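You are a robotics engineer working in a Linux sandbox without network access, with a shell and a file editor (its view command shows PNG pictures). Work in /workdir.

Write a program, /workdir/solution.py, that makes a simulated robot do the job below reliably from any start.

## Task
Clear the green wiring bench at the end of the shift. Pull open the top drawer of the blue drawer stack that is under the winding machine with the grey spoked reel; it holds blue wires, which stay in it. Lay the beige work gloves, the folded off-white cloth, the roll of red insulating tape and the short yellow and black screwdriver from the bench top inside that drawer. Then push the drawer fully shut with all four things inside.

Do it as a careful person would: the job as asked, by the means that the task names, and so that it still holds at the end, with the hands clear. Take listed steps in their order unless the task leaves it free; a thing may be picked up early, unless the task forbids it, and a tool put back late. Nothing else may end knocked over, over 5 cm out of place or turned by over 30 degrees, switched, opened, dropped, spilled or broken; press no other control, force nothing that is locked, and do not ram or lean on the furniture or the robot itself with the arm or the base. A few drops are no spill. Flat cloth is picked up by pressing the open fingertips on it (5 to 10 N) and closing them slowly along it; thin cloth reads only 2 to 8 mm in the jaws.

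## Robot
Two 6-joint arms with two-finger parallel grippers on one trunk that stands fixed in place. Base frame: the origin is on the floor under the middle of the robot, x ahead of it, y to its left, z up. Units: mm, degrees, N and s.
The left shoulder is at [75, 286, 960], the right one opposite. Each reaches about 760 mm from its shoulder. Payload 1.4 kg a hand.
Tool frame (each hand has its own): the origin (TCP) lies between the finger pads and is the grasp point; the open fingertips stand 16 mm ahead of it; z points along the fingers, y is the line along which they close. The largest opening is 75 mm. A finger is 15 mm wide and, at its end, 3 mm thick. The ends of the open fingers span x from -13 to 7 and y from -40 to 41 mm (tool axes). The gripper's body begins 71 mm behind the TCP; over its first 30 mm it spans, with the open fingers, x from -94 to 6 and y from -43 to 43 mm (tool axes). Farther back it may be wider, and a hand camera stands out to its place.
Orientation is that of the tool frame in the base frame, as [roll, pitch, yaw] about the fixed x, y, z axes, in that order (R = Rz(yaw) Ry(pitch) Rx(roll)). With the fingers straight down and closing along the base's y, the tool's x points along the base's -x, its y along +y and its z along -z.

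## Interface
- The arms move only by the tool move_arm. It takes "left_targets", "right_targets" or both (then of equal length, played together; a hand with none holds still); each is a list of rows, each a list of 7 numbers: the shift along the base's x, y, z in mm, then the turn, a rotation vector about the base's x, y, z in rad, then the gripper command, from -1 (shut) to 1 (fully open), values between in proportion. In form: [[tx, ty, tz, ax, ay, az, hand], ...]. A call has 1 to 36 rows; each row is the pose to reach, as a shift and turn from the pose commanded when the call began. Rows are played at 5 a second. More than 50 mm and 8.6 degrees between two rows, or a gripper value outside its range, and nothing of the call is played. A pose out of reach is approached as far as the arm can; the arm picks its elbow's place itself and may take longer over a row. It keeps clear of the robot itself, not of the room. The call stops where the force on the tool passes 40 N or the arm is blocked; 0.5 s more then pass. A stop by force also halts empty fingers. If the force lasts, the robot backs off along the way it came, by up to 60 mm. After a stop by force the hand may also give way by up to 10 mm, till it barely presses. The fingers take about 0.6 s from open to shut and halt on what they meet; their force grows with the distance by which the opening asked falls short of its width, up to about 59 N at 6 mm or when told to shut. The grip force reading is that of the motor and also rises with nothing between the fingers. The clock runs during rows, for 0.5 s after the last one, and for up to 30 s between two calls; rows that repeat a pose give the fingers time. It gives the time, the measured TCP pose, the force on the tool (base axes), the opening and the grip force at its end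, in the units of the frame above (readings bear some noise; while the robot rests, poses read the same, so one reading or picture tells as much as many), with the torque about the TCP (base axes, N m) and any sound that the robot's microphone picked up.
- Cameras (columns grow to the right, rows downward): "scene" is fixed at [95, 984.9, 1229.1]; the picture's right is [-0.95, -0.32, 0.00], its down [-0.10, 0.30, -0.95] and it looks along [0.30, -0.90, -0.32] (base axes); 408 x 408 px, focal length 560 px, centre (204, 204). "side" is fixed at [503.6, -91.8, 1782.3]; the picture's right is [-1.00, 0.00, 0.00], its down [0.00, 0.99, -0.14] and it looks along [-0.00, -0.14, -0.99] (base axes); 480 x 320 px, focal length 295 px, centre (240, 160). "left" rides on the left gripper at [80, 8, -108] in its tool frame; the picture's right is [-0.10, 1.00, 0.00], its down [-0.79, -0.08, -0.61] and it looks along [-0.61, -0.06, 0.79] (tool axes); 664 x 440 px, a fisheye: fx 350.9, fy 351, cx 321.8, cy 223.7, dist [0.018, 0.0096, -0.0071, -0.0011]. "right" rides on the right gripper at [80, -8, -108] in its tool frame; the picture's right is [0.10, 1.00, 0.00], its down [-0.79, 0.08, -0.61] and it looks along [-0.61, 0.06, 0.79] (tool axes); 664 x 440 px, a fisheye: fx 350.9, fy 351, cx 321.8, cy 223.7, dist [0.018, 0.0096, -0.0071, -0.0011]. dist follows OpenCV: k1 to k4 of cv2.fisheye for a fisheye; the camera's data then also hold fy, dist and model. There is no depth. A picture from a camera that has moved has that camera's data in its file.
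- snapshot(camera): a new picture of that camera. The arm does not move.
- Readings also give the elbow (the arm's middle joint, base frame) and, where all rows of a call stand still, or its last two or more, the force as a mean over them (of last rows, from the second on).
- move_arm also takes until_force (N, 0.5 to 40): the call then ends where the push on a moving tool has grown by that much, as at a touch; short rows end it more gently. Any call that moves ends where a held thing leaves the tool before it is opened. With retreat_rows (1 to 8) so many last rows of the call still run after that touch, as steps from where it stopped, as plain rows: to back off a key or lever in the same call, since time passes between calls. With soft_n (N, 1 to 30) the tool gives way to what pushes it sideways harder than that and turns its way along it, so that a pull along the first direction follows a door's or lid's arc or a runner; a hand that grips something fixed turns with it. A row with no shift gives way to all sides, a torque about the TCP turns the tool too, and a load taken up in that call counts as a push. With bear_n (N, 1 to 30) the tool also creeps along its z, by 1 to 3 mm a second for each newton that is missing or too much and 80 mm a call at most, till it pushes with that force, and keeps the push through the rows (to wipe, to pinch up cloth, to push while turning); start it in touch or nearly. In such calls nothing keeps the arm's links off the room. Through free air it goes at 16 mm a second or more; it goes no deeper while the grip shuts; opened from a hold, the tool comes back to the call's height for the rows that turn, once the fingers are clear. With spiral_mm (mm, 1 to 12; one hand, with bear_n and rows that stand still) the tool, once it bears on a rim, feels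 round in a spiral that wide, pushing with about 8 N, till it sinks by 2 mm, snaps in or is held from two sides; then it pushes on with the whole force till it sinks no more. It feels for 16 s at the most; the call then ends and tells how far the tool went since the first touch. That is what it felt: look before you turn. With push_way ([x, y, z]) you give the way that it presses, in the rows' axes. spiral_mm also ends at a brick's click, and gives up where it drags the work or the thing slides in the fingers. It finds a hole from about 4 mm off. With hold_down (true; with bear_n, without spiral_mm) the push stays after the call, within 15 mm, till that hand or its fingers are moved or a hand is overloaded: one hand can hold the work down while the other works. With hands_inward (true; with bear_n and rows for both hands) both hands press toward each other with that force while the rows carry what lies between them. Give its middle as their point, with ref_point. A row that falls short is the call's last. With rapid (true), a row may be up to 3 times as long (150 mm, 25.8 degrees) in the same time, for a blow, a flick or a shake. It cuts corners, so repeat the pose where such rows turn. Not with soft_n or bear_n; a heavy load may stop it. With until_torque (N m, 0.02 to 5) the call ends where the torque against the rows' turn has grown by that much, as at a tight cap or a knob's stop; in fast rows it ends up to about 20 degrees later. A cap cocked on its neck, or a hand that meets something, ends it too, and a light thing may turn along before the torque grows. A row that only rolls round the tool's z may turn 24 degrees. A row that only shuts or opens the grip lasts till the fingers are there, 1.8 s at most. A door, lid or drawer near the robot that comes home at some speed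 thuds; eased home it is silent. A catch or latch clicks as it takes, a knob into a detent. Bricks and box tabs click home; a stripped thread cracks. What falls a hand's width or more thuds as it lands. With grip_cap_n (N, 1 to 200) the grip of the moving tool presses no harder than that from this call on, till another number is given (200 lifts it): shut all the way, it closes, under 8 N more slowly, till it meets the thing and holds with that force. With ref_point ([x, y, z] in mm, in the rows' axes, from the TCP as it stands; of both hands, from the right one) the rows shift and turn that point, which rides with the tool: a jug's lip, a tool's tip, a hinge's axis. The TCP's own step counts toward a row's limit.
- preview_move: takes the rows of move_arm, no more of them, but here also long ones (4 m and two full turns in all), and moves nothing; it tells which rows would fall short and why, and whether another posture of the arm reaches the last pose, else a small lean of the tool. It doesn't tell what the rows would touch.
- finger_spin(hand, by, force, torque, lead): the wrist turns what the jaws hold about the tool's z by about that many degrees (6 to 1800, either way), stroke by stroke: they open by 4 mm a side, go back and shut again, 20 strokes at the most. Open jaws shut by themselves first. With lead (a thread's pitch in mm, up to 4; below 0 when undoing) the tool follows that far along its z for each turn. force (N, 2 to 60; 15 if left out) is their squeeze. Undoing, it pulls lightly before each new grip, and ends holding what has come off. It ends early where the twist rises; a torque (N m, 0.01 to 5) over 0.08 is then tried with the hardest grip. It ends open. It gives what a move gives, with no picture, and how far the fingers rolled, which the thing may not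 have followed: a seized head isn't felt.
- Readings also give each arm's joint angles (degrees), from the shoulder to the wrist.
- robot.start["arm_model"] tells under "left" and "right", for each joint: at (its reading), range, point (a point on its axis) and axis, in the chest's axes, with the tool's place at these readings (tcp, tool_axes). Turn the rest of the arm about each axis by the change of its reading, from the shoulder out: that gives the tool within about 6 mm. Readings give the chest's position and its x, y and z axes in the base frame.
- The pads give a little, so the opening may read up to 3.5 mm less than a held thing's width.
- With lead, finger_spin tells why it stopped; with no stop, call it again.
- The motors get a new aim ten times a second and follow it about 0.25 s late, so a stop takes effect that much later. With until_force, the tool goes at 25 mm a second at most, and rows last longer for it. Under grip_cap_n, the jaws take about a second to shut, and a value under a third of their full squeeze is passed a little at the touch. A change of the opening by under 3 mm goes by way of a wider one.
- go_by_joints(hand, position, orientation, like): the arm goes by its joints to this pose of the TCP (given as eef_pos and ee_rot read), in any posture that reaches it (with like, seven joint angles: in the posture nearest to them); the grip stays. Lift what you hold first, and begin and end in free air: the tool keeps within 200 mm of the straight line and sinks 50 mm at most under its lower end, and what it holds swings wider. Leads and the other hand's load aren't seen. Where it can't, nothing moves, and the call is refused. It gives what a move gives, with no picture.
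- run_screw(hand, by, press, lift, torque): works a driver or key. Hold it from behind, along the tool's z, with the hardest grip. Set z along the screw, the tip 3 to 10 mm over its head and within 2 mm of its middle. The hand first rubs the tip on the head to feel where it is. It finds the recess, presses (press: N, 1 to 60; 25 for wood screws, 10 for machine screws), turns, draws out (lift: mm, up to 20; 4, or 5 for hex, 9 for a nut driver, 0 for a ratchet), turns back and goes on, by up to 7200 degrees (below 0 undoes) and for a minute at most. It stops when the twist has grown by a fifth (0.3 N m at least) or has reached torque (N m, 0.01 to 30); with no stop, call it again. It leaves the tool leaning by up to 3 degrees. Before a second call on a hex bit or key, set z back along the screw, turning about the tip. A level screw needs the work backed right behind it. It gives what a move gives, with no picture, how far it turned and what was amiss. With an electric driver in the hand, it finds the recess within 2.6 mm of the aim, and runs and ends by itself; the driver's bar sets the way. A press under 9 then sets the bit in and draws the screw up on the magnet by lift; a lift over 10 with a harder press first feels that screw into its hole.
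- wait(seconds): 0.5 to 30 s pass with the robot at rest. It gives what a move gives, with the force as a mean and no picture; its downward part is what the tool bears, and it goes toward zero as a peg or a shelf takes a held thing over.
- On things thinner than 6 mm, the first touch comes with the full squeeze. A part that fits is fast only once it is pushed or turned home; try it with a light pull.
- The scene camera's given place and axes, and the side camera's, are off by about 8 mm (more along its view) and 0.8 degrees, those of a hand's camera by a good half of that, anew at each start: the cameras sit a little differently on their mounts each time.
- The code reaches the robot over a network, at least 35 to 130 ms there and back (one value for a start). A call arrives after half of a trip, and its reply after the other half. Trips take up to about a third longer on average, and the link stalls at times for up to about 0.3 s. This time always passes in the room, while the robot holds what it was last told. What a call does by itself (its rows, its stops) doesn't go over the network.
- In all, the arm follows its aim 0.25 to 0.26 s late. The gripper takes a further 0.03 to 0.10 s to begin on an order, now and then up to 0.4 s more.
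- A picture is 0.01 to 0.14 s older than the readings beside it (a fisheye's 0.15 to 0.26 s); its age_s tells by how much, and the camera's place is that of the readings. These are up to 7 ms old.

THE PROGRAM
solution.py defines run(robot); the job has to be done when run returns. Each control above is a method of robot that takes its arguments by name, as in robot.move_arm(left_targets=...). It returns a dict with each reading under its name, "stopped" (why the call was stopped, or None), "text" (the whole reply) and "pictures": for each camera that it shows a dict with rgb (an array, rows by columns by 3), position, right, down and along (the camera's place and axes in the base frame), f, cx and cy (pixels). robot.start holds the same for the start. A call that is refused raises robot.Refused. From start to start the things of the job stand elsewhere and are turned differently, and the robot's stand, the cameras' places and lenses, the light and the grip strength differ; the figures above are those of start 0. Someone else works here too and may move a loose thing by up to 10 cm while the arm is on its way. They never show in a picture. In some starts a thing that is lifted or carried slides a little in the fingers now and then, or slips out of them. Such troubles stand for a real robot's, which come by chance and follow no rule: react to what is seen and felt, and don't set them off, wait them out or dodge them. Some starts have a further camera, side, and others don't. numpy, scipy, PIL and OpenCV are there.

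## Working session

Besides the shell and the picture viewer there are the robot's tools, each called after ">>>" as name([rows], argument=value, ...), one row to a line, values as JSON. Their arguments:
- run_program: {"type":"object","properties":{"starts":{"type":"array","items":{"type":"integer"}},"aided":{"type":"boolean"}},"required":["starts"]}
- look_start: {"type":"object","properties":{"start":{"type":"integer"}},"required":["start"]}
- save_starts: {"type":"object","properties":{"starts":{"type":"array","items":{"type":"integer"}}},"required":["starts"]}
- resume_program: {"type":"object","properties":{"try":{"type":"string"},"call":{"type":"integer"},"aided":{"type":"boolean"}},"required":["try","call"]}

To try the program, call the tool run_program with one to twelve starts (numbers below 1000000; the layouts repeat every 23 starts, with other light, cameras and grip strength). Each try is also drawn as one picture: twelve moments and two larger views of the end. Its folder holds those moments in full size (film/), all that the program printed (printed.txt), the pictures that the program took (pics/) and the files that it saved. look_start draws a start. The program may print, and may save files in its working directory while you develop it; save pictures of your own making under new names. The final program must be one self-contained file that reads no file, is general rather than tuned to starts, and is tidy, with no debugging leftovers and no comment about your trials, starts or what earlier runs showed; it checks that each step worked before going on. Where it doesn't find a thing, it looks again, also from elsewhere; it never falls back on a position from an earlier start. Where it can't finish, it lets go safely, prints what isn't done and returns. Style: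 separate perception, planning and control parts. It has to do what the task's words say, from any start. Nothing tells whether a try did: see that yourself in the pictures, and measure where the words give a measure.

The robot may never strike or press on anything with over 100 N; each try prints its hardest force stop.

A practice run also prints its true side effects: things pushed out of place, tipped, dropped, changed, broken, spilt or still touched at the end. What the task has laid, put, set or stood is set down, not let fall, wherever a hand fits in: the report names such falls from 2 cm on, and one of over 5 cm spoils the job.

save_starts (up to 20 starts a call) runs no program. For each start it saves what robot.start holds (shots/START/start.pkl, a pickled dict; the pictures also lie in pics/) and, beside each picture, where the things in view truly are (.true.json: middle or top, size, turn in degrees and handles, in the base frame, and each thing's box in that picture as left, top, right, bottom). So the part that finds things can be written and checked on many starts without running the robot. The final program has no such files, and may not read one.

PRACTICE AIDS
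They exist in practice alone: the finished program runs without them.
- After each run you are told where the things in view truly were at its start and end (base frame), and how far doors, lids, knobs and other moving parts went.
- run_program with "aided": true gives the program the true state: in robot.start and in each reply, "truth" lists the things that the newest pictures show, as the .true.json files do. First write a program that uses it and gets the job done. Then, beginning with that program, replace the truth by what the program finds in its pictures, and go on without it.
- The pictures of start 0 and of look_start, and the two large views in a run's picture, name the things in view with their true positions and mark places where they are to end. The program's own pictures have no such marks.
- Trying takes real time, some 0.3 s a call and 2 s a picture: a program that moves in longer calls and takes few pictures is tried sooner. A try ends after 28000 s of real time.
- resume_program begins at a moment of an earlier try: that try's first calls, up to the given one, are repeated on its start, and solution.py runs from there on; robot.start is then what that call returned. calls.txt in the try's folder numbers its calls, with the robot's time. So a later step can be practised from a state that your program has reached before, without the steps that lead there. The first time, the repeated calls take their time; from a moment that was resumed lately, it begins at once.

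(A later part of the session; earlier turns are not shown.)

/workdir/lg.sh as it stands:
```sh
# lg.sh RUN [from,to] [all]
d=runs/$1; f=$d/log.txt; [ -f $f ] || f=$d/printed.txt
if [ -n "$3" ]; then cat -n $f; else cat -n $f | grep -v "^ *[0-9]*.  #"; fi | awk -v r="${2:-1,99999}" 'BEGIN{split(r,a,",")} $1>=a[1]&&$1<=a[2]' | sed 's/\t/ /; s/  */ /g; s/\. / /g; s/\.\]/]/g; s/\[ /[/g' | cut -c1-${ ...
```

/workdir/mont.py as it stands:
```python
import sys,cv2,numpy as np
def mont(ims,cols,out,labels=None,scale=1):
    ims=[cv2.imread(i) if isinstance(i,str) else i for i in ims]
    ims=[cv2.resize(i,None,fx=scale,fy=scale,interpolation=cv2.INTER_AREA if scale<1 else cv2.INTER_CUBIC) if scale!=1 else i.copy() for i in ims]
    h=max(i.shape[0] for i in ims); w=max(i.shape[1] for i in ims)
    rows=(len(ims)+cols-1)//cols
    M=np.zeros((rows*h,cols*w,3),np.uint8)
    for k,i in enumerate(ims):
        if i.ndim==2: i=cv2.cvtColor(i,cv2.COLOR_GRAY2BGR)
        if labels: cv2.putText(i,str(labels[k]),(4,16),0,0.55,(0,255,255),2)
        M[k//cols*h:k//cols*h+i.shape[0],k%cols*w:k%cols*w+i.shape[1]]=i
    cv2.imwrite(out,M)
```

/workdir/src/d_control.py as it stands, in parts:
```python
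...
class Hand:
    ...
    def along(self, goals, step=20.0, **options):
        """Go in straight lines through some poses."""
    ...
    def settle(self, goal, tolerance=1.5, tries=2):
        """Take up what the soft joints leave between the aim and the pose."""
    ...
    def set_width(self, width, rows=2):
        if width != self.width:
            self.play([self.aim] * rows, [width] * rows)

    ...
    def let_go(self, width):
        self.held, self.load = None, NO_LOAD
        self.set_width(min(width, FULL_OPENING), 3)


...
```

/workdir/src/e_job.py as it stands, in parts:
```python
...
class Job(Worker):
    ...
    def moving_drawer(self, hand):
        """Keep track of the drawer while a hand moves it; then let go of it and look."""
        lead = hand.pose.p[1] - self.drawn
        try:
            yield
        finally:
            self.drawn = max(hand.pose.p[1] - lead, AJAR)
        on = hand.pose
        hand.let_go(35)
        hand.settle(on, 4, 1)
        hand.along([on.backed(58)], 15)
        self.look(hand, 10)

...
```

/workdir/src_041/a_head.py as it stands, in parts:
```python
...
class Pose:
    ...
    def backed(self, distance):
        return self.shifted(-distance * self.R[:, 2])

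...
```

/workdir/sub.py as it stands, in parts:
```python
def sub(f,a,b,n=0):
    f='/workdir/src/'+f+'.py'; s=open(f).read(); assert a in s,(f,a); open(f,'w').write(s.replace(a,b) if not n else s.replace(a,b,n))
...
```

```bash
cd /workdir && diff <(cut -d' ' -f1,2,4 runs/041_start271/calls.txt) <(cut -d' ' -f1,2,4 runs/047_start271/calls.txt) | head -5; wc -l runs/041_start271/calls.txt; python - <<'E'
a=[l.split() for l in open('runs/041_start271/calls.txt')]
print(' '.join(f"{x[0]}:{float(x[1]):.0f}{'S' if x[3]=='snapshot' else ''}" for x in a))
E
ls runs/041_start271/film
```

```text
1,320c1,293
< 1 22.4 move_arm
< 2 26.5 move_arm
< 3 27.7 move_arm
< 4 27.9 snapshot
320 runs/041_start271/calls.txt
1:22 2:26 3:28 4:28S 5:30 6:31 7:31S 8:36 9:37 10:38 11:39 12:42 13:47 14:48 15:50 16:51 17:52 18:53S 19:61 20:62 21:62S 22:65 23:65S 24:68 25:69 26:69S 27:71 28:72 29:73 30:74 31:78 32:80 33:81 34:82 35:84 36:85 37:86 38:86S 39:93 40:95 41:95S 42:98 43:98S 44:104 45:108 46:108S 47:115 48:115S 49:122 50:128 51:128S 52:135 53:137 54:137S 55:138 56:139 57:141 58:142 59:143 60:144 61:144 62:145 63:146 64:147 65:148 66:149 67:150 68:150 69:151 70:152 71:154 72:155 73:163 74:164 75:167 76:168 77:172 78:173 79:177 80:179 81:181 82:185 83:186 84:186S 85:202 86:208 87:209 88:209S 89:212 90:212 91:213 92:214S 93:215 94:216 95:216 96:218 97:218 98:219 99:220 100:221 101:222 102:223 103:224 104:228 105:230 106:234 107:236 108:236S 109:239 110:241 111:241S 112:243 113:244 114:245 115:245S 116:246 117:247 118:248 119:249 120:250 121:251 122:252 123:253 124:254 125:256 126:257 127:261 128:262 129:262S 130:268 131:268S 132:273 133:274 134:275 135:275S 136:277 137:278 138:279 139:280 140:281 141:282 142:283 143:284 144:284 145:286 146:290 147:294 148:300 149:300S 150:305 151:308 152:312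 153:313 154:316 155:320 156:322 157:322S 158:330 159:335 160:335S 161:337 162:338 163:339 164:339S 165:340 166:341 167:342 168:343 169:344 170:345 171:346 172:347 173:347 174:348 175:350 176:352 177:355 178:356S 179:357 180:360 181:361 182:362 183:363 184:364 185:364 186:365 187:366 188:367 189:368 190:369 191:370 192:370 193:371 194:373 195:374 196:378 197:383 198:383S 199:392 200:396 201:397 202:397S 203:400 204:401 205:402 206:402S 207:403 208:404 209:405 210:406 211:407 212:408 213:409 214:410 215:411 216:412 217:412 218:415 219:417 220:421 221:422S 222:423 223:426 224:427 225:428 226:429 227:430 228:430 229:431 230:432 231:433 232:434 233:435 234:436 235:436 236:437 237:438 238:439 239:440 240:442 241:446 242:449 243:451 244:451S 245:456 246:456S 247:459 248:460 249:460S 250:462 251:463 252:464 253:465 254:466 255:467 256:471 257:474 258:475 259:476 260:478 261:480 262:480S 263:483 264:484 265:485S 266:496 267:502 268:504 269:504S 270:506 271:507 272:507S 273:508 274:510 275:510 276:511 277:514 278:518 279:519 280:520 281:521 282:522 283:524 284:524 285:526 286:527 287:528 288:529 289:530 290:531 291:532 292:533 293:534 294:535 295:536 296:537 297:538 298:539 299:540 300:543 301:544 302:544S 303:546 304:546 305:547S 306:549 307:550 308:552 309:552 310:553 311:557 312:558 313:558 314:559 315:560 316:561 317:563 318:564 319:564S 320:576
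00_0s.png
01_42s.png
02_61s.png
03_86s.png
04_122s.png
05_163s.png
06_202s.png
07_254s.png
08_316s.png
09_395s.png
10_464s.png
11_576s.png
```

```bash
cd /workdir && ls runs/041_start271/pics | grep png | tr '\n' ' '; sh lg.sh 047_start271 | grep -v "look\|press\|sight\|in drawer" | cut -c1-120; cat vw.py
```

```text
000_left.png 000_right.png 000_scene.png 000_side.png 006_left.png 009_left.png 024_left.png 028_left.png 030_left.png 034_left.png 049_left.png 053_left.png 055_left.png 059_right.png 062_right.png 066_left.png 070_left.png 105_left.png 110_right.png 115_right.png 132_right.png 136_right.png 140_right.png 155_right.png 158_right.png 162_right.png 178_right.png 187_right.png 191_left.png 195_left.png 210_left.png 231_left.png 236_right.png 240_right.png 256_right.png 280_right.png 282_right.png 285_right.png 299_right.png 302_right.png 307_left.png 310_left.png 341_left.png 344_left.png 359_left.png  1 base [-190.4 530.7 0 ] -89.6 [-190 531 0]
 2 -- open_drawer #0
 3 plan_pull 12.0 s171 [0 286 739 90] [-44 69 135 18 5 47]
 4 plan_pull 13.0 s56 [-55 285 733 90] [68 44 91 12 4 -23]
 17 grip handle 11.6
 24 -- search_drawer wires #18
 29 -- slide_drawer 380 #21
 30 plan_slide 0.2 s102 [220 223 762 0] [20 61 110 41 0 21]
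 31 plan_slide 0.8 s41 [-220 223 762 0] [43 48 86 52 0 43]
 42 grip wall 4.1
 50 -- search_drawer wires #38
 55 -- search_bench gloves #41
 66 == gloves #48 104.7
 67 plan_gloves 0.7 s94 [72 125 814 90] [-18 77 129 7 9 75]
 68 plan_gloves 5.6 s37 [-18 132 798 90] [63 38 79 -3 -21 -50]
 73 plan_gloves 0.7 s88 [69 125 814 90] [-19 77 129 8 10 74]
 74 plan_gloves 5.7 s40 [-21 131 798 90] [63 38 80 -4 -20 -51]
 78 still True
 97 grip gloves 26.4
 108 -- search_drawer gloves #81
 113 laid gloves [-81 184 -52 88] true [65 31 632] tilt 12 [596.0, 669.0]
 114 == cloth #84 174.2
 115 -- drag cloth #84
 116 plan_drag 9.3 s31 [-417 -78 876 77] [9 57 101 -11 -21 88]
 138 -- search_bench cloth #102
 143 -- drag cloth #105
 144 plan_drag 19.9 s8 [-144 -10 873 59] [-21 53 105 -26 -10 -85]
 145 plan_drag 1.4 s45 [-424 -73 882 80] [1 49 65 50 2 101]
 168 -- search_bench cloth #124
 173 plan_pinch 3.9 s39 [-368 -69 820 4] [15 36 51 48 -13 15]
 195 grip cloth 8.7
 197 plan_spread 2.8 s42 [-56 75 656 15] [44 16 59 7 4 38]
 205 -- search_drawer cloth #153
 210 laid cloth [-74 66 5 145] true [4 71 650] top 689.0 open 0.17
 211 == tape #156 302.2
 212 plan_transfer 5.9 s49 [-8 -89 817 10] [-12 36 54 37 1 -2]
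 235 grip tape 60.6
 237 plan_set_down 5.2 >-50 s171 [-130 105 622 60] [-29 27 96 -12 -18 26]
 258 -- search_drawer tape #195
 262 laid tape [-163 -110 75 129] true [-142 96 614] tilt 0 [605.0, 624.0]
 263 == screwdriver #197 362.3
 264 plan_transfer 7.2 s78 [-527 -71 817 2] [-5 44 69 31 1 -2]
 288 grip screwdriver 34.5
 290 plan_set_down 6.9 >89 s46 [-130 45 620 0] [45 10 50 22 -25 39]
 311 -- search_drawer screwdriver #237
 316 laid screwdriver [-144 -117 16 104] true [-133 52 629] tilt 15 [601.0, 657.0]
 317 -- shut_drawer #240
 318 -- slide_drawer 260 #240
 319 plan_slide 0.1 s122 [220 120 762 0] [15 45 81 55 0 15]
 320 plan_slide 0.4 s55 [-220 120 762 0] [34 32 55 67 0 35]
 330 grip wall 4.1
 338 -- search_drawer wires #256
 343 plan_drawer 4.4 s202 [0 47 727 90] [-29 34 119 -51 24 74]
 344 plan_drawer 5.9 s52 [-62 41 724 90] [53 20 75 -27 -17 -64]
 356 grip handle 11.3
 371 ! #285 508s l n2 d=[0 -3 -0] p=[1.7 -10 690.9] F=[0.2 7.7 6.3] o=10.7 g=29 heard:thud
 381 The bench is cleared and the drawer is shut.
 382 clock 527.5 calls 293
import sys,glob
from mont import mont
d=sorted(glob.glob('runs/%s*'%sys.argv[1]))[-1]
f=sorted(glob.glob(d+'/pics/*.png')); f=[x for x in f if '/000_' not in x]
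if len(sys.argv)>2: f=eval('f[%s]'%sys.argv[2]) if ':' in sys.argv[2] else [x for x in f if int(x.split('/')[-1].split('_')[0]) in eval('[%s]'%sys.argv[2])]
sc=float(sys.argv[3]) if len(sys.argv)>3 else 0.7
mont(f,int(sys.argv[4]) if len(sys.argv)>4 else 4,'v/a.png',[x.split('/')[-1][:-4] for x in f],sc)
print(len(f))
```

```bash
cd /workdir && cat > solution.py <<'E'
def run(robot):
    for l in robot.start["text"].splitlines():
        if not l.startswith(("right","chest")): print(l[:260])
E
sed -n '270,303p' runs/041_start271/calls.txt | tr '\n' ';'
```

```text
270 505.9 s move_arm;271 506.7 s move_arm;272 506.8 s snapshot;273 508.4 s move_arm;274 509.6 s move_arm;275 510.5 s move_arm;276 511.4 s move_arm;277 514.0 s move_arm;278 518.2 s move_arm;279 519.3 s move_arm;280 520.3 s move_arm;281 521.4 s move_arm;282 522.4 s move_arm;283 523.5 s move_arm;284 524.5 s move_arm;285 525.5 s move_arm;286 526.6 s move_arm;287 527.6 s move_arm;288 528.7 s move_arm;289 529.7 s move_arm;290 530.8 s move_arm;291 531.8 s move_arm;292 532.9 s move_arm;293 533.9 s move_arm;294 535.0 s move_arm;295 536.0 s move_arm;296 536.9 s move_arm;297 537.8 s move_arm;298 539.2 s move_arm;299 540.4 s move_arm;300 542.8 s move_arm;301 544.0 s move_arm;302 544.1 s snapshot;303 545.6 s move_arm;
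```

>>> resume_program(try="041_start271", call=299)

```text
start 271: the program ran to its end; ended at 540 s after 0 calls; force stops 1, the hardest at 40 N; side effects: none; picture: runs/048_start271/film.png
truly, at the start (base frame, mm): blue wire drawer middle [746.0, 190.0, 641.0], slid to 0.0 (shut 0.0, open 400.0); work gloves middle [604.0, -67.0, 813.0], turned 90.0 degrees; wiping cloth middle [830.0, -230.0, 803.0], its own corners [[896.0, -296.0, 801.0], [897.0, -290.0, 803.0], [893.0, -291.0, 804.0], [889.0, -295.0, 806.0]], 27% lying open; insulating tape middle [626.0, 182.0, 809.0], turned -154.0 degrees; stubby screwdriver middle [587.0, -339.0, 816.0], turned 180.0 degrees
truly, at the end (base frame, mm): blue wire drawer middle [746.0, 190.0, 641.0], slid to 0.0 (shut 0.0, open 400.0); work gloves middle [863.0, 245.0, 632.0], turned 90.0 degrees; wiping cloth middle [832.0, 193.0, 653.0], its own corners [[865.0, 262.0, 657.0], [874.0, 200.0, 661.0], [863.0, 189.0, 655.0], [858.0, 183.0, 653.0]], 15% lying open; insulating tape middle [799.0, 23.0, 614.0], turned 155.0 degrees; stubby screwdriver middle [868.0, 62.0, 621.0], turned 162.0 degrees; gland drawer middle [746.0, 190.0, 478.0], slid to 0.0 (shut 0.0, open 400.0); lead coiler zero button middle [782.0, 140.0, 870.0], slid to -0.0 (shut 0.0, open 4.0); bearing heater power switch middle [677.0, 555.0, 864.0], turned to 0.0 degrees (shut 0.0, open 90.0)
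truly, parts that move: blue wire drawer slides from 0 (shut) to 400 (open) mm: 0 at the start, 0 to 371.1 on the way, 0 at the end; lead coiler zero button slides from 0 (shut) to 4 (open) mm: -0 at the start, -0 to -0 on the way, -0 at the end; gland drawer slides from 0 (shut) to 400 (open) mm: 0 at the start, 0 to 0 on the way, 0 at the end; bearing heater power switch turns from 0 (shut) to 90 (open) degrees: 0 at the start, 0 to 0 on the way, 0 at the end; solder drawer slides from 0 (shut) to 400 (open) mm: 0 at the start, 0 to 0 on the way, 0 at the end; bearing heater start button slides from 0 (shut) to 4 (open) mm: -0 at the start, -0 to -0 on the way, -0 at the end; lead coiler crank turns from 0 (shut) to 360 (open) degrees: 0 at the start, 0 to 0 on the way, 0 at the end; terminal crimper power switch turns from 0 (shut) to 90 (open) degrees: 0 at the start, 0 to 0 on the way, 0 at the end
clock: 540.4
left_eef_pos: [502.5, 192.6, 698.0]
left_ee_rot: [124.1, -3.4, 89.0]
left_ft_force: [1.8, 0.2, -4.0]
left_moment: [0.02, 0.08, -0.12]
left_opening: 45.2
left_grasp_force: 0.0
left_joint angles: [26.9, 62.0, 0.0, 125.1, -59.7, 113.1, -77.4]
left_elbow: [286.1, 185.0, 1083.9]
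left joints allow a turn about the tool's z of: [40.0, -200.0]
stops so far: 1, the hardest at 40 N
```

>>> resume_program(try="041_start271", call=296)

```text
start 271: the program ran to its end; ended at 537 s after 0 calls; force stops 0; side effects: wire bench drawer is still touched; picture: runs/049_start271/film.png
truly, at the start (base frame, mm): blue wire drawer middle [746.0, 190.0, 641.0], slid to 0.0 (shut 0.0, open 400.0); work gloves middle [604.0, -67.0, 813.0], turned 90.0 degrees; wiping cloth middle [830.0, -230.0, 803.0], its own corners [[896.0, -296.0, 801.0], [897.0, -290.0, 803.0], [893.0, -291.0, 804.0], [889.0, -295.0, 806.0]], 27% lying open; insulating tape middle [626.0, 182.0, 809.0], turned -154.0 degrees; stubby screwdriver middle [587.0, -339.0, 816.0], turned 180.0 degrees
truly, at the end (base frame, mm): blue wire drawer middle [746.0, 190.0, 641.0], slid to -0.0 (shut 0.0, open 400.0); work gloves middle [863.0, 245.0, 632.0], turned 90.0 degrees; wiping cloth middle [832.0, 193.0, 653.0], its own corners [[865.0, 262.0, 657.0], [874.0, 200.0, 661.0], [863.0, 189.0, 655.0], [858.0, 183.0, 653.0]], 15% lying open; insulating tape middle [799.0, 23.0, 614.0], turned 155.0 degrees; stubby screwdriver middle [868.0, 62.0, 621.0], turned 162.0 degrees; gland drawer middle [746.0, 190.0, 478.0], slid to 0.0 (shut 0.0, open 400.0); lead coiler zero button middle [782.0, 140.0, 870.0], slid to -0.0 (shut 0.0, open 4.0); bearing heater power switch middle [677.0, 555.0, 864.0], turned to 0.0 degrees (shut 0.0, open 90.0); solder drawer middle [746.0, 190.0, 315.0], slid to 0.0 (shut 0.0, open 400.0)
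truly, parts that move: blue wire drawer slides from 0 (shut) to 400 (open) mm: 0 at the start, 0 to 371.1 on the way, -0 at the end; lead coiler zero button slides from 0 (shut) to 4 (open) mm: -0 at the start, -0 to -0 on the way, -0 at the end; gland drawer slides from 0 (shut) to 400 (open) mm: 0 at the start, 0 to 0 on the way, 0 at the end; bearing heater power switch turns from 0 (shut) to 90 (open) degrees: 0 at the start, 0 to 0 on the way, 0 at the end; solder drawer slides from 0 (shut) to 400 (open) mm: 0 at the start, 0 to 0 on the way, 0 at the end; bearing heater start button slides from 0 (shut) to 4 (open) mm: -0 at the start, -0 to -0 on the way, -0 at the end; lead coiler crank turns from 0 (shut) to 360 (open) degrees: 0 at the start, 0 to 0 on the way, 0 at the end; terminal crimper power switch turns from 0 (shut) to 90 (open) degrees: 0 at the start, 0 to 0 on the way, 0 at the end
clock: 536.9
left_eef_pos: [543.6, 190.6, 689.6]
left_ee_rot: [122.7, -2.4, 90.0]
left_ft_force: [-12.9, -0.5, 9.4]
left_moment: [-0.27, 0.06, 0.05]
left_opening: 10.4
left_grasp_force: 29.4
left_joint angles: [24.6, 66.2, 0.0, 114.7, -55.4, 111.7, -78.1]
left_elbow: [298.1, 191.0, 1065.9]
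left joints allow a turn about the tool's z of: [30.0, -200.0]
```

```bash
cd /workdir; sh lg.sh 047_start271 343,381 all 150; sh lg.sh 047_start268 312,351 all 150
```

```text
 343 plan_drawer 4.4 s202 [0 47 727 90] [-29 34 119 -51 24 74]
 344 plan_drawer 5.9 s52 [-62 41 724 90] [53 20 75 -27 -17 -64]
 345 #260 470s r n25 d=[-570.2 272.5 154.2] p=[-706.8 408 1004.6] F=[-1.9 -2.3 1.9] o=75.1 g=0 
 346 #261 476s l n28 d=[-326.8 -141.3 -198.7] p=[-1.7 275.7 797.3] F=[-0.6 -2.4 0.9] o=75.1 g=0 
 347 #262 478s l n2 d=[0 0 0] p=[-1.7 275.4 797.2] F=[-0.3 -1.3 0.9] o=36.0 g=0 
 348 look 36 #263 l at [-2 275 799] fits [245 82] d [-0.4 0 0.2] [1.3 -0.6 1.3] sum [-1 0.8 1.7] [-0.4 -0.2 2.3] drawn 269.5 271.4
 349 #264 480s l n6 d=[2.4 2.2 -61.4] p=[0.3 277.6 736.2] F=[0.5 -1 2.6] o=36.0 g=0 
 350 look 37 #265 l at [-1 277 740] fits [156 133] d [0 0 0.2] [-0.2 0.2 1.2] sum [-1 0.8 1.9] [-0.9 -0.3 3.7] drawn 269.9 271.4
 351 #266 483s l n3 d=[0.6 -3.1 -19.4] p=[1.1 275.6 717.7] F=[2.3 1.5 3.4] o=36.0 g=0 
 352 #267 484s l n3 d=[0.1 -4 -21.7] p=[2.7 274.7 694.9] F=[-0.1 1.6 3.1] o=36.0 g=0 
 353 #268 485s l n1 d=[-1.6 -4.2 0.2] p=[-0.1 267.8 695.2] F=[2.1 1.5 4.4] o=36.0 g=0 
 354 #269 486s l n1 d=[1.1 2.7 -0.1] p=[-0.4 269 694.7] F=[-0.9 -1.4 0.3] o=36.0 g=0 
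 355 #270 489s l n5 d=[0 0 0] p=[-0 270.1 694.6] F=[-0.2 0.3 1 ] o=11.3 g=26 
 356 grip handle 11.3
 357 #271 493s l n18 d=[0.2 -239.6 -1.9] p=[1.4 37.4 690.6] F=[-1 5.6 4.3] o=10.7 g=29 
 358 #272 494s l n2 d=[0 -10 -0.1] p=[1.5 28.4 690.8] F=[-0.6 6.5 5.7] o=10.7 g=29 
 359 #273 495s l n2 d=[0 -3 -0] p=[1.4 25.7 690.7] F=[1.2 9.3 7.6] o=10.7 g=29 
 360 #274 496s l n2 d=[0 -3 -0] p=[1.5 22.7 690.7] F=[-0.1 6.7 5.1] o=10.7 g=29 
 361 #275 497s l n2 d=[0 -3 -0] p=[1.6 20.8 690.9] F=[-0.2 6.3 5 ] o=10.7 g=29 
 362 #276 498s l n2 d=[0 -3 -0] p=[1.5 17.2 690.7] F=[1.4 6.6 5.2] o=10.7 g=29 
 363 #277 499s l n2 d=[0 -3 -0] p=[1.5 14 690.7] F=[-1.2 7.3 4.3] o=10.7 g=29 
 364 #278 500s l n2 d=[0 -3 -0] p=[1.4 10.4 690.8] F=[0.3 6.6 4.7] o=10.7 g=29 
 365 #279 501s l n2 d=[0 -3 -0] p=[1.3 7.9 690.8] F=[0.6 7 4.7] o=10.7 g=29 
 366 #280 502s l n2 d=[0 -3 -0] p=[1.5 5.1 690.9] F=[0.2 6.3 4.6] o=10.7 g=29 
 367 #281 504s l n2 d=[0 -3 -0] p=[1.5 2.8 690.9] F=[0.8 7.7 5.5] o=10.7 g=29 
 368 #282 505s l n2 d=[0 -3 -0] p=[1.5 -1.1 690.8] F=[1.5 6.9 4.8] o=10.7 g=29 
 369 #283 506s l n2 d=[0 -3 -0] p=[1.6 -3.9 690.8] F=[-0.8 7.5 5.7] o=10.7 g=29 
 370 #284 507s l n2 d=[0 -3 -0] p=[1.6 -6.6 691 ] F=[0.2 7.5 5.3] o=10.7 g=29 
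 371 ! #285 508s l n2 d=[0 -3 -0] p=[1.7 -10 690.9] F=[0.2 7.7 6.3] o=10.7 g=29 heard:thud
 372 #286 509s l n2 d=[0 -3 -0] p=[1.7 -10.3 690.6] F=[1.4 12.6 8 ] o=10.7 g=29 
 373 #287 510s l n2 d=[0 -3 -0] p=[1.7 -10.4 690.5] F=[1.1 16.2 10.9] o=10.7 g=29 
 374 #288 511s l n2 d=[0 -3 -0] p=[1.6 -10.8 690.5] F=[1.7 19 10.9] o=10.7 g=29 
 375 press 8.2 [0.3 -11.8 696.5] aim [0 -28 699]
 376 #289 512s l n1 d=[-0 5 0] p=[1.5 -10.6 690.8] F=[-0.5 10.8 6.6] o=10.7 g=29 
 377 #290 513s l n3 d=[0 0 0] p=[2 -14 690.4] F=[-0.1 8.5 6.3] o=34.5 g=0 
 378 #291 515s l n4 d=[-1.7 48.7 31.3] p=[2 28.4 717.8] F=[0.8 -2.3 -3.9] o=34.8 g=0 
 379 look 38 #292 l at [2 30 722] fits [523 187] d [0.2 0.2 -0.4] [0.8 2.7 -1.7] sum [-0.8 2 0.8] [-0.3 1.9 4 ] drawn -1.3 0.0
 380 #293 528s l n33 d=[323.4 390.5 275.1] p=[323.4 418.3 994.8] F=[-0.1 -0.6 -2.6] o=34.8 g=0 
 381 The bench is cleared and the drawer is shut.
 312 plan_drawer 5.1 s179 [0 34 742 90] [-25 47 108 -6 15 70]
 313 plan_drawer 6.0 s60 [-62 41 724 90] [53 20 75 -27 -17 -64]
 314 #235 427s r n25 d=[-575.3 267.5 136.6] p=[-703.5 399.5 999.3] F=[-1.9 -2.3 1.3] o=74.9 g=0 
 315 #236 433s l n28 d=[-329 -123.4 -200.7] p=[-4.5 277.8 796.3] F=[3.3 1 1 ] o=74.9 g=0 
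 316 #237 434s l n2 d=[0 0 0] p=[-4.6 278.3 795.9] F=[0.1 -1 1.3] o=36.0 g=0 
 317 look 32 #238 l at [2 275 800] fits [202 76] d [-0.1 -0.2 0.2] [2.8 -0.8 2.5] sum [-0.1 -2.7 -0.3] [7 -2.9 4.5] drawn 270.9 270.7
 318 #239 437s l n6 d=[-2.3 1.8 -60.3] p=[-6.3 280.2 737.1] F=[1.6 -0.7 3 ] o=36.0 g=0 
 319 #240 438s l n1 d=[-0.7 -0.1 -1.5] p=[-6.2 281 734 ] F=[2.7 1 3.5] o=36.0 g=0 
 320 look 33 #241 l at [1 277 739] fits [125 143] d [-0.2 0.2 0.2] [0.3 -1.5 1.9] sum [-0.3 -2.5 -0.1] [7.2 -4.5 4.8] drawn 270.4 270.7
 321 #242 440s l n3 d=[-1.1 -2.8 -17.5] p=[-5.6 280.4 717.4] F=[1 0.9 2.9] o=36.0 g=0 
 322 #243 440s l n1 d=[-1.7 -2.2 -0.9] p=[-8.2 277.3 716.3] F=[-0 0.6 2.8] o=36.0 g=0 
 323 #244 442s l n3 d=[-0.1 -3.7 -21.1] p=[-6.7 274.7 695.2] F=[1 1.9 2.8] o=36.0 g=0 
 324 #245 444s l n5 d=[0 0 0] p=[-8 273.4 694.9] F=[-0.1 0.6 1.8] o=11.3 g=27 
 325 grip handle 11.3
 326 #246 449s l n18 d=[0.5 -243.1 3.5] p=[-3.7 46.7 695 ] F=[0.3 7.3 6.9] o=10.8 g=30 
 327 #247 450s l n2 d=[0 -10.1 0 ] p=[-3.4 34.9 694.9] F=[0.9 8.4 6.1] o=10.8 g=30 
 328 #248 451s l n2 d=[0 -3 0] p=[-3.6 31.9 695.2] F=[0.6 7.5 5.6] o=10.8 g=30 
 329 #249 452s l n2 d=[0 -3 0] p=[-3.2 29 695.2] F=[0.5 7.8 5.4] o=10.8 g=30 
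 330 #250 453s l n2 d=[0 -3 0] p=[-3.4 25.3 695.2] F=[1.3 8.7 5.8] o=10.8 g=30 
 331 #251 454s l n2 d=[0 -3 0] p=[-3.4 21.7 694.9] F=[1.8 8.8 6.4] o=10.8 g=30 
 332 #252 455s l n2 d=[0 -3 0] p=[-3.3 20 695.2] F=[0.9 7.6 5.9] o=10.8 g=30 
 333 #253 456s l n2 d=[0 -3 0] p=[-3.2 16.5 695.2] F=[1.1 8.6 6.5] o=10.8 g=30 
 334 #254 457s l n2 d=[0 -3 0] p=[-3.3 12.4 695.1] F=[-0.2 7.2 4.9] o=10.8 g=30 
 335 #255 458s l n2 d=[0 -3 0] p=[-3.2 9.4 695.2] F=[-0.8 7.9 4.8] o=10.8 g=31 
 336 #256 459s l n2 d=[0 -3 0] p=[-3.3 8 695.4] F=[0.4 8.8 5.3] o=10.8 g=30 
 337 #257 460s l n2 d=[0 -3 0] p=[-3 4.7 695.1] F=[1.6 9.2 5.7] o=10.8 g=30 
 338 #258 461s l n2 d=[0 -3 0] p=[-3 0.4 695.1] F=[1.3 7.4 5.5] o=10.8 g=30 
 339 #259 462s l n2 d=[0 -3 0] p=[-3.1 -2.6 695.1] F=[1.6 8.2 6.8] o=10.8 g=30 
 340 ! #260 463s l n2 d=[0 -3 0] p=[-3.1 -5.3 695.1] F=[1 7.8 4.6] o=10.8 g=30 heard:thud
 341 #261 464s l n2 d=[0 -3 0] p=[-3 -5.6 694.8] F=[1.3 9.8 8.9] o=10.8 g=30 
 342 #262 465s l n2 d=[0 -3 0] p=[-2.9 -5.7 694.7] F=[1.4 12.7 9 ] o=10.8 g=30 
 343 #263 466s l n2 d=[0 -3 0] p=[-2.5 -5.7 694.5] F=[1.6 14 10.8] o=10.8 g=30 
 344 press 8.7 [4.5 -6.6 695.2] aim [0 -28 699]
 345 #264 467s l n1 d=[-0 5.1 -0 ] p=[-2.7 -5.7 694.8] F=[-2.4 5.3 7.6] o=10.8 g=30 
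 346 #265 468s l n3 d=[0 0 0] p=[-5.1 -11.2 697.1] F=[-0.5 5.8 5.5] o=34.6 g=0 
 347 #266 470s l n1 d=[2.5 5.5 -2.3] p=[-4.9 -10.9 696.6] F=[-0.8 5.7 3.6] o=34.8 g=0 
 348 #267 471s l n4 d=[-2 33.5 47 ] p=[-6.7 16.7 737.5] F=[-0.4 -3.2 -3.7] o=34.8 g=0 
 349 look 34 #268 l at [-2 17 736] fits [374 155] d [0.2 0.1 -0.6] [-2.5 2.1 -2.8] sum [0.8 -2.2 0.2] [4.3 0.4 -1.9] drawn 0.0 0.0
 350 #269 481s l n29 d=[333.1 389.3 254.1] p=[325.4 404.8 992.8] F=[0.1 -1.9 -3.9] o=34.8 g=0 
 351 The bench is cleared and the drawer is shut.
```

```bash
cd /workdir && python - <<'E'
from sub import *
sub('e_job','''        hand.let_go(35)
        hand.settle(on, 4, 1)
        hand.along([on.backed(58)], 15)
''','''        hand.let_go(22)         # wider, a finger might meet the drawer's front
        hand.settle(on.backed(7), 4, 1)
        hand.set_width(35)
        hand.along([on.backed(58)], 15)
''')
E
sh mk.sh src/x_dev.py
```

```text
(no output)
```

>>> run_program(starts=[271,255,266], aided=true)

```text
start 271: the program ran to its end; ended at 566 s after 304 calls; force stops 0; side effects: none; picture: runs/050_start271/film.png
truly, at the start (base frame, mm): blue wire drawer middle [746.0, 190.0, 641.0], slid to 0.0 (shut 0.0, open 400.0); work gloves middle [604.0, -67.0, 813.0], turned 90.0 degrees; wiping cloth middle [830.0, -230.0, 803.0], its own corners [[896.0, -296.0, 801.0], [897.0, -290.0, 803.0], [893.0, -291.0, 804.0], [889.0, -295.0, 806.0]], 27% lying open; insulating tape middle [626.0, 182.0, 809.0], turned -154.0 degrees; stubby screwdriver middle [587.0, -339.0, 816.0], turned 180.0 degrees
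truly, at the end (base frame, mm): blue wire drawer middle [746.0, 190.0, 641.0], slid to 0.0 (shut 0.0, open 400.0); work gloves middle [862.0, 244.0, 632.0], turned 86.0 degrees; wiping cloth middle [821.0, 195.0, 655.0], its own corners [[868.0, 239.0, 659.0], [856.0, 197.0, 656.0], [846.0, 188.0, 652.0], [811.0, 182.0, 639.0]], 15% lying open; insulating tape middle [804.0, 55.0, 614.0], turned 158.0 degrees; stubby screwdriver middle [853.0, 58.0, 628.0], turned -177.0 degrees
truly, parts that move: blue wire drawer slides from 0 (shut) to 400 (open) mm: 0 at the start, 0 to 363 on the way, 0 at the end; lead coiler zero button slides from 0 (shut) to 4 (open) mm: -0 at the start, -0 to -0 on the way, -0 at the end; gland drawer slides from 0 (shut) to 400 (open) mm: 0 at the start, 0 to 0 on the way, 0 at the end; bearing heater power switch turns from 0 (shut) to 90 (open) degrees: 0 at the start, 0 to 0 on the way, 0 at the end; solder drawer slides from 0 (shut) to 400 (open) mm: 0 at the start, 0 to 0 on the way, 0 at the end; bearing heater start button slides from 0 (shut) to 4 (open) mm: -0 at the start, -0 to -0 on the way, -0 at the end; lead coiler crank turns from 0 (shut) to 360 (open) degrees: 0 at the start, 0 to 0 on the way, 0 at the end; terminal crimper power switch turns from 0 (shut) to 90 (open) degrees: 0 at the start, 0 to 0 on the way, 0 at the end
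The bench is cleared and the drawer is shut.
clock 565.8 calls 304

start 255: the program ran to its end; ended at 528 s after 288 calls; force stops 1, the hardest at 40 N; side effects: none; picture: runs/050_start255/film.png
truly, at the start (base frame, mm): blue wire drawer middle [746.0, 190.0, 641.0], slid to 0.0 (shut 0.0, open 400.0); work gloves middle [604.0, -67.0, 813.0], turned 90.0 degrees; wiping cloth middle [830.0, -230.0, 803.0], its own corners [[896.0, -296.0, 801.0], [897.0, -290.0, 803.0], [893.0, -291.0, 804.0], [889.0, -295.0, 806.0]], 27% lying open; insulating tape middle [610.0, 212.0, 809.0], turned -60.0 degrees; stubby screwdriver middle [628.0, -319.0, 816.0], turned 124.0 degrees
truly, at the end (base frame, mm): blue wire drawer middle [746.0, 190.0, 641.0], slid to 0.0 (shut 0.0, open 400.0); work gloves middle [866.0, 249.0, 632.0], turned 87.0 degrees; wiping cloth middle [836.0, 197.0, 655.0], its own corners [[803.0, 185.0, 630.0], [883.0, 197.0, 666.0], [904.0, 188.0, 665.0], [905.0, 185.0, 665.0]], 19% lying open; insulating tape middle [778.0, 58.0, 614.0], turned 175.0 degrees; stubby screwdriver middle [866.0, 75.0, 621.0], turned -167.0 degrees
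truly, parts that move: blue wire drawer slides from 0 (shut) to 400 (open) mm: 0 at the start, 0 to 369.6 on the way, 0 at the end; lead coiler zero button slides from 0 (shut) to 4 (open) mm: -0 at the start, -0 to -0 on the way, -0 at the end; gland drawer slides from 0 (shut) to 400 (open) mm: 0 at the start, 0 to 0 on the way, 0 at the end; bearing heater power switch turns from 0 (shut) to 90 (open) degrees: 0 at the start, 0 to 0 on the way, 0 at the end; solder drawer slides from 0 (shut) to 400 (open) mm: 0 at the start, 0 to 0 on the way, 0 at the end; bearing heater start button slides from 0 (shut) to 4 (open) mm: -0 at the start, -0 to -0 on the way, -0 at the end; lead coiler crank turns from 0 (shut) to 360 (open) degrees: 0 at the start, 0 to 0 on the way, 0 at the end; terminal crimper power switch turns from 0 (shut) to 90 (open) degrees: 0 at the start, 0 to 0 on the way, 0 at the end
! #39 72s l n3 d=[0. 0. 0.] p=[226.9 231.  695.3] F=[-0.  -1.1 -0.7] o=22.1 g=0  left hand out of reach, approached as far as the arm can:row 1 (row 1: the arm can't take that pose from this posture
the cloth is out of reach
! #120 203s l n3 d=[0. 0. 0.] p=[-140.9  106.9  625. ] F=[-2.6 -5.2  2.2] o=75.0 g=0 stopped in row 1 (left hand): the force on the tool passed its limit at 40 N (the readings
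the left arm was stopped: stopped in row 1 (left hand): the force on the tool passed its limit at 40 N (the readings are from after the stop); the commanded pose is now the measured one
! #278 505s l n2 d=[-0. -3. -0.] p=[  0.9  -4.8 700.5] F=[0.7 7.4 6.1] o=10.5 g=29  heard:thud
The bench is cleared and the drawer is shut.
clock 527.5 calls 288

start 266: the program ran to its end; ended at 389 s after 226 calls; force stops 0; side effects: none; picture: runs/050_start266/film.png
truly, at the start (base frame, mm): blue wire drawer middle [732.0, -181.0, 641.0], slid to 0.0 (shut 0.0, open 400.0); work gloves middle [450.0, -263.0, 813.0], turned 45.0 degrees; wiping cloth middle [495.0, -538.0, 803.0], its own corners [[494.0, -631.0, 801.0], [499.0, -627.0, 803.0], [496.0, -625.0, 804.0], [491.0, -625.0, 806.0]], 27% lying open; insulating tape middle [648.0, -111.0, 809.0], turned 105.0 degrees; stubby screwdriver middle [353.0, -480.0, 816.0], turned 98.0 degrees; terminal crimper power switch middle [281.0, -634.0, 1030.0], turned to 0.0 degrees (shut 0.0, open 90.0); lead coiler zero button middle [723.0, -242.0, 870.0], slid to -0.0 (shut 0.0, open 4.0)
truly, at the end (base frame, mm): blue wire drawer middle [732.0, -181.0, 641.0], slid to 0.1 (shut 0.0, open 400.0); work gloves middle [858.0, -225.0, 633.0], turned 39.0 degrees; wiping cloth middle [797.0, -188.0, 635.0], its own corners [[769.0, -145.0, 606.0], [768.0, -163.0, 606.0], [760.0, -162.0, 606.0], [754.0, -154.0, 607.0]], 19% lying open; insulating tape middle [675.0, -312.0, 614.0], turned 48.0 degrees; stubby screwdriver middle [707.0, -345.0, 629.0], turned 132.0 degrees; terminal crimper power switch middle [281.0, -634.0, 1030.0], turned to 0.0 degrees (shut 0.0, open 90.0); terminal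 crimper crimp button middle [235.0, -687.0, 1035.0], slid to -0.0 (shut 0.0, open 4.0); terminal crimper ram middle [310.0, -706.0, 925.0], slid to -0.0 (shut 0.0, open 22.0); motor wire middle [-59.0, -788.0, 807.0], turned -135.0 degrees; motor wire middle [-37.0, -808.0, 807.0], turned -132.0 degrees; motor wire middle [-16.0, -828.0, 807.0], turned -137.0 degrees; wire tray middle [-28.0, -820.0, 807.0], turned -135.0 degrees; motor wire middle [5.0, -853.0, 807.0], turned -138.0 degrees
truly, parts that move: blue wire drawer slides from 0 (shut) to 400 (open) mm: 0 at the start, 0 to 374.1 on the way, 0.1 at the end; terminal crimper power switch turns from 0 (shut) to 90 (open) degrees: 0 at the start, 0 to 0 on the way, 0 at the end; lead coiler zero button slides from 0 (shut) to 4 (open) mm: -0 at the start, -0 to -0 on the way, -0 at the end; terminal crimper ram slides from 0 (shut) to 22 (open) mm: -0 at the start, -0 to -0 on the way, -0 at the end; gland drawer slides from 0 (shut) to 400 (open) mm: 0 at the start, 0 to 0 on the way, 0 at the end; bearing heater power switch turns from 0 (shut) to 90 (open) degrees: 0 at the start, 0 to 0 on the way, 0 at the end; solder drawer slides from 0 (shut) to 400 (open) mm: 0 at the start, 0 to 0 on the way, 0 at the end; terminal crimper crimp button slides from 0 (shut) to 4 (open) mm: -0 at the start, -0 to -0 on the way, -0 at the end
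! #15 34s l n3 d=[0. 0. 0.] p=[ 49.  379.7 702.2] F=[ 1.   0.4 -0.2] o=21.8 g=0  left hand out of reach, approached as far as the arm can:row 1 (row 1: the arm can't take that pose from this posture
the screwdriver has moved
! #216 371s l n2 d=[ 0.  -3.1  0. ] p=[ 42.8  -1.  708.9] F=[-4.   9.5  5.4] o=11.3 g=29  heard:thud
The bench is cleared and the drawer is shut.
clock 389.2 calls 226
```

```bash
cd /workdir; grep -n "#3[3-9] \|#4[0-3] " runs/050_start255/log.txt | cut -c1-260 | sed 's/  */ /g'; echo; awk '/== tape/,/== screw/' runs/050_start255/log.txt | sed 's/  */ /g' | cut -c1-150 | sed -n '24,70p'; echo; sh lg.sh 050_start266 15,27 all 260
```

```text
43: #33 61s l n3 d=[ 0. 3.8 -21.3] p=[227.4 133.2 700.9] F=[-0.4 -1.2 1.6] o=74.8 g=0 
44: #34 62s l n1 d=[-0.3 2.5 -3.4] p=[227.2 135.7 696.8] F=[-0.5 0.1 2.6] o=74.8 g=0 
45: #35 66s l n5 d=[0. 0. 0.] p=[225.7 136.7 695.3] F=[-0.5 1.5 1.6] o=4.0 g=31 
47: #36 68s l n8 d=[ -0.6 105.2 0.1] p=[227.9 209.7 695. ] F=[-2.3 -7.1 3.6] o=4.0 g=32 
48: #37 69s l n2 d=[-0.1 25.3 0.1] p=[228.5 233.4 694.9] F=[-2.9 -7.2 5.9] o=4.0 g=32 
49: #38 70s l n2 d=[ 0.1 -25.3 -0.1] p=[227.1 232.2 694.6] F=[-1.4 2.8 4.1] o=4.0 g=32 
50:! #39 72s l n3 d=[0. 0. 0.] p=[226.9 231. 695.3] F=[-0. -1.1 -0.7] o=22.1 g=0 left hand out of reach, approached as far as the arm can:row 1 (row 1: the arm can't take that pose from this posture
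51: #40 72s l n1 d=[0.2 0.3 6.1] p=[223.3 247.2 695.8] F=[ 0. -2.4 -4.1] o=22.1 g=0 
52: #41 74s l n2 d=[0. 0. 0.] p=[223.5 246.8 696.1] F=[-0.2 -2. -2.2] o=35.1 g=0 
53: #42 75s l n4 d=[-0.2 -6.7 49.2] p=[224.6 241.1 743.4] F=[ 0.5 -0.2 -3. ] o=35.1 g=0 
54: look 6 #43 l at [221. 241. 751.] fits [33 30] d [-0.4 0. -0.7] [ 2.5 -2.1 0. ] sum [1. 0.6 0.3] [-3.9 -0. 7.5] drawn 370.4 369.1

 #102 181s l n6 d=[-0. -0.2 59.7] p=[ 30. -67. 859.5] F=[ 0.3 4.3 -3.4] o=60.1 g=52 
 plan_set_down 3.7 >-125 s68 [-130. 105. 621. 45.] [-29. 15. 58. 57. -28. 109.]
 #103 187s l n22 d=[-162.4 222.1 11.9] p=[-129.8 146.9 880. ] F=[-3.2 -7.4 -1.3] o=60.1 g=52 
 look 15 #104 l at [-127. 143. 881.] fits [147 52] d [-0.5 -1.1 0.3] [-0. -5.9 1. ] sum [ 1.5 -2.2 0.9] [ 2.4 -3.7 0.8] drawn 370.4 369.1
 #105 188s l n1 d=[-2.4 14.1 -9.6] p=[-132. 162.6 871.9] F=[-2.8 -6.8 -0.3] o=60.1 g=52 
 #106 191s l n14 d=[ -0.5 -39.8 -184.1] p=[-136.2 127.1 694.8] F=[0.2 2.6 1.7] o=60.1 g=52 
 #107 192s l n1 d=[-0. -1.5 -6.8] p=[-136.1 125.2 688.4] F=[1.5 4. 1.7] o=60.1 g=52 
 #108 193s l n1 d=[-0. -1.5 -6.8] p=[-136.4 123.9 682.1] F=[2.3 6.2 3. ] o=60.1 g=52 
 #109 194s l n1 d=[-0.1 -1.5 -6.8] p=[-135.9 123.1 674.5] F=[2.3 4.3 2.4] o=60.1 g=52 
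 #110 194s l n1 d=[-0.1 -1.5 -6.8] p=[-136.9 121.4 668.5] F=[2.2 5.6 2.6] o=60.1 g=52 
 #111 195s l n1 d=[-0.1 -1.5 -6.8] p=[-135.9 120.4 661.3] F=[1.3 5.3 3.1] o=60.1 g=52 
 #112 196s l n1 d=[-0.1 -1.5 -6.8] p=[-136.6 117.9 654.3] F=[1.4 4.3 1.8] o=60.1 g=52 
 #113 197s l n1 d=[-0.1 -1.5 -6.8] p=[-137.3 116.6 647.3] F=[1.3 4.5 3.5] o=60.1 g=52 
 #114 198s l n1 d=[-0.1 -1.5 -6.8] p=[-136.9 114.9 641. ] F=[2.2 4.6 1.7] o=60.1 g=52 
 #115 198s l n1 d=[-0.1 -1.5 -6.8] p=[-137.3 112.9 634.2] F=[1.7 4.3 1.6] o=60.1 g=52 
 #116 199s l n1 d=[-0.1 -1.6 -6.8] p=[-136.9 110.8 626.8] F=[1.4 2.3 0.2] o=60.1 g=52 
 #117 200s l n1 d=[-0.1 -1.6 -6.8] p=[-138.3 107.5 624. ] F=[0.8 3.9 4.1] o=60.1 g=52 
 #118 201s l n1 d=[-0.1 -1.6 -6.8] p=[-138.8 106.8 623.3] F=[2.5 5.5 7.7] o=60.1 g=52 
 press 9.8 [-135.4 104.8 621.1] aim [-130. 101.1 602.6]
 #119 202s l n1 d=[0.1 1.5 6.7] p=[-138.9 106.5 623.8] F=[-2.6 -4. 2.4] o=60.1 g=51 
! #120 203s l n3 d=[0. 0. 0.] p=[-140.9 106.9 625. ] F=[-2.6 -5.2 2.2] o=75.0 g=0 stopped in row 1 (left hand): the force on the tool passed its limit
the left arm was stopped: stopped in row 1 (left hand): the force on the tool passed its limit at 40 N (the readings are from after the stop); the com
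 #121 204s l n2 d=[19. 19.3 36.4] p=[-122.9 128. 655.1] F=[-2.8 -4.7 -3.8] o=75.0 g=0 
== tape #121 203.7
-- search_drawer tape #121
 #122 211s l n30 d=[131.1 -1.7 228.4] p=[ 6.2 125.2 883.7] F=[-0.3 0.7 -2.7] o=75.0 g=0 
 look 16 #123 l at [ 12. 124. 888.] fits [159 43] d [-0.7 -0.5 0. ] [ 4.7 -3.6 2.3] sum [ 1.4 -0.7 0.6] [ 5.5 -1.7 3.9] drawn 370.4 369.6
 in drawer tape 2192 [-160. -84. 84. 175.] (-78 -204 t0) (80 -206 t0) (-79 -174 t0) (83 -174 t0) (-79 -143 t0) (82 -146 t0) (-79 -114 t0) (80 -113 t0)
 laid tape [-160. -84. 84. 175.] true [-132. 123. 614.] tilt 0 [605.0, 624.0]
== screwdriver #123 211.0

 15 #11 25s l n5 d=[0 0 0] p=[42.6 1.6 712.2] F=[-1.4 4 2.7] o=11.6 g=30 
 16 grip handle 11.6
 17 #12 31s l n28 d=[-2.8 380 -7.4] p=[50.2 367.5 702.3] F=[2.1 -6.1 -1.5] o=11.8 g=31 
 18 #13 32s l n1 d=[-0.1 13.6 -0.2] p=[50.4 382.3 701.8] F=[0.9 -5.5 -0.1] o=11.8 g=31 
 19 #14 33s l n1 d=[0.1 -13.6 0.2] p=[48.4 379.6 702 ] F=[1.5 5 0.5] o=11.8 g=32 
 20 ! #15 34s l n3 d=[0 0 0] p=[49 379.7 702.2] F=[1 0.4 -0.2] o=21.8 g=0 left hand out of reach, approached as far as the arm can:row 1 (row 1: the arm can't take that pose from this posture
 21 #16 35s l n1 d=[-1 3.5 5.6] p=[37.1 385.9 702.9] F=[1.4 -0.6 -3.4] o=21.8 g=0 
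 22 #17 36s l n2 d=[0 0 0] p=[36.2 386.6 702.6] F=[0.7 -0.3 -3.2] o=34.8 g=0 
 23 #18 37s l n4 d=[-2.6 26.2 41.6] p=[34.7 412.1 744 ] F=[2 -2.1 -3.9] o=34.8 g=0 
 24 look 2 #19 l at [22 402 744] fits [111 254] d [-0.8 0 0.2] [-10 -8.7 4.1] sum [1.1 0.6 -1.9] [-13 -10.1 -0.2] drawn 369.6 374.1
 25 -- search_drawer wires #19
 26 #20 41s l n10 d=[61.8 -128.9 182.2] p=[95.3 285.6 926.9] F=[-3.3 1.7 -1.6] o=34.8 g=0 
 27 #21 43s l n2 d=[0 0 0] p=[96.2 284.8 927.7] F=[-4.1 2.6 -0.5] o=74.8 g=0 
```

```bash
cd /workdir && for s in 271 255 266; do tail -14 runs/050_start$s/log.txt | sed 's/  */ /g' | cut -c1-140 | head -11; echo; done
```

```text
 #294 542s l n2 d=[ 0. -3. -0.] p=[ 3.7 -11.1 690.1] F=[0.6 7.9 6.1] o=10.4 g=30 
 #295 543s l n2 d=[ 0. -3. -0.] p=[ 3.8 -11.2 690. ] F=[-0.3 11.5 7. ] o=10.4 g=29 
 #296 544s l n2 d=[ 0. -3. -0.] p=[ 3.9 -11.5 689.7] F=[ 1. 17. 12.2] o=10.4 g=29 
 #297 545s l n2 d=[ 0. -3. -0.] p=[ 3.9 -12.2 689.2] F=[ 2.4 18.6 11.7] o=10.4 g=28 
 press 7.9 [ 2.2 -10.6 696.4] aim [ 0. -28. 699.]
 #298 546s l n1 d=[-0. 5. 0.] p=[ 3.7 -11.9 689.6] F=[-0.1 10.9 6.5] o=10.4 g=29 
 #299 548s l n3 d=[0. 0. 0.] p=[ 4.1 -17.1 690.7] F=[0.2 6.9 5.8] o=22.3 g=0 
 #300 548s l n1 d=[-0.5 11.1 2.7] p=[ 4.1 -12.8 689.8] F=[ 0. -2.5 -1.2] o=22.3 g=0 
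 #301 550s l n2 d=[0. 0. 0.] p=[ 3.8 -12.7 690.1] F=[-0.2 -1.3 -0.7] o=35.4 g=0 
 #302 551s l n4 d=[-1.4 42.9 27.5] p=[ 4.6 30.1 713.5] F=[-0.3 -2.6 -3.9] o=35.4 g=0 
 look 38 #303 l at [ 4. 32. 718.] fits [499 185] d [ 0.1 0.3 -0.4] [ 1.1 -0.1 -2.6] sum [-0.8 1.9 0.8] [-0.3 1.7 4.2] drawn -1.5 0.0

! #278 505s l n2 d=[-0. -3. -0.] p=[ 0.9 -4.8 700.5] F=[0.7 7.4 6.1] o=10.5 g=29 heard:thud
 #279 506s l n2 d=[-0. -3. -0.] p=[ 1.2 -5.5 700.7] F=[ 0.9 11. 7.7] o=10.5 g=29 
 #280 507s l n2 d=[-0. -3. -0.] p=[ 1.3 -5.6 700.7] F=[ 1.6 14.1 9.2] o=10.5 g=30 
 #281 508s l n2 d=[-0. -3. -0.] p=[ 1.5 -5.8 700.5] F=[ 2.2 17.5 11.3] o=10.5 g=30 
 press 8.0 [ 6.1 -8. 695.6] aim [ 0. -25. 699.]
 #282 509s l n1 d=[0. 5. 0.] p=[ 1.2 -5.7 700.9] F=[-1.6 8.6 6.2] o=10.5 g=29 
 #283 510s l n3 d=[0. 0. 0.] p=[ -1.3 -11.7 702.8] F=[-0.1 5.5 4.9] o=21.4 g=0 
 #284 511s l n1 d=[ 2.2 12. 1.8] p=[ -0.2 -4.9 700.7] F=[ 0.1 -3. -3.4] o=21.6 g=0 
 #285 512s l n2 d=[0. 0. 0.] p=[ -1.2 -4.8 701.6] F=[-0.5 -1.5 -3.1] o=34.6 g=0 
 #286 514s l n4 d=[-1.8 43.7 26.8] p=[ -3.2 38.8 726. ] F=[-0.2 -1.7 -4.6] o=34.6 g=0 
 look 37 #287 l at [ -1. 35. 720.] fits [489 183] d [ 0.1 0.1 -0.8] [-2.1 -1.3 -1.9] sum [ 1.9 -0.2 -0.2] [ 1.9 -4.1 -6.4] drawn -0.8 0.0

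! #216 371s l n2 d=[ 0. -3.1 0. ] p=[ 42.8 -1. 708.9] F=[-4. 9.5 5.4] o=11.3 g=29 heard:thud
 #217 372s l n2 d=[ 0. -3.1 0. ] p=[ 42.8 -2.2 708.2] F=[-6.3 17.5 8.2] o=11.4 g=30 
 #218 373s l n2 d=[ 0. -3.1 0. ] p=[ 42.7 -2.5 708. ] F=[-4.5 16.8 9.6] o=11.3 g=30 
 #219 374s l n2 d=[ 0. -3.1 0. ] p=[ 42.7 -3.1 707.5] F=[-3.6 16.1 10.6] o=11.3 g=29 
 press 7.3 [ 28.1 -7.9 697.8] aim [ 35. -22. 699.]
 #220 375s l n1 d=[-0.1 5.1 -0. ] p=[ 43. -3.2 708.2] F=[2.1 2.6 3.6] o=11.3 g=29 
 #221 376s l n3 d=[0. 0. 0.] p=[ 49.8 -10.5 710.1] F=[0.1 2.8 2.1] o=22.3 g=0 
 #222 377s l n1 d=[-6.5 12.9 2.5] p=[ 42.4 -1. 704.5] F=[ 2.2 -6.5 -6.4] o=22.3 g=0 
 #223 378s l n2 d=[0. 0. 0.] p=[ 43.1 -0.3 703.2] F=[ 2. -5. -3.4] o=35.3 g=0 
 #224 380s l n4 d=[ 2.7 40.5 32. ] p=[ 43.9 42.2 731.9] F=[ 2.8 -6.7 -5. ] o=35.3 g=0 
 look 27 #225 l at [ 37. 41. 719.] fits [393 175] d [0.5 0.3 0.1] [ 6.7 5.4 -3.4] sum [ 2.5 -0.9 -1.3] [ -7.1 -1. -12.5] drawn -0.0 0.1
```

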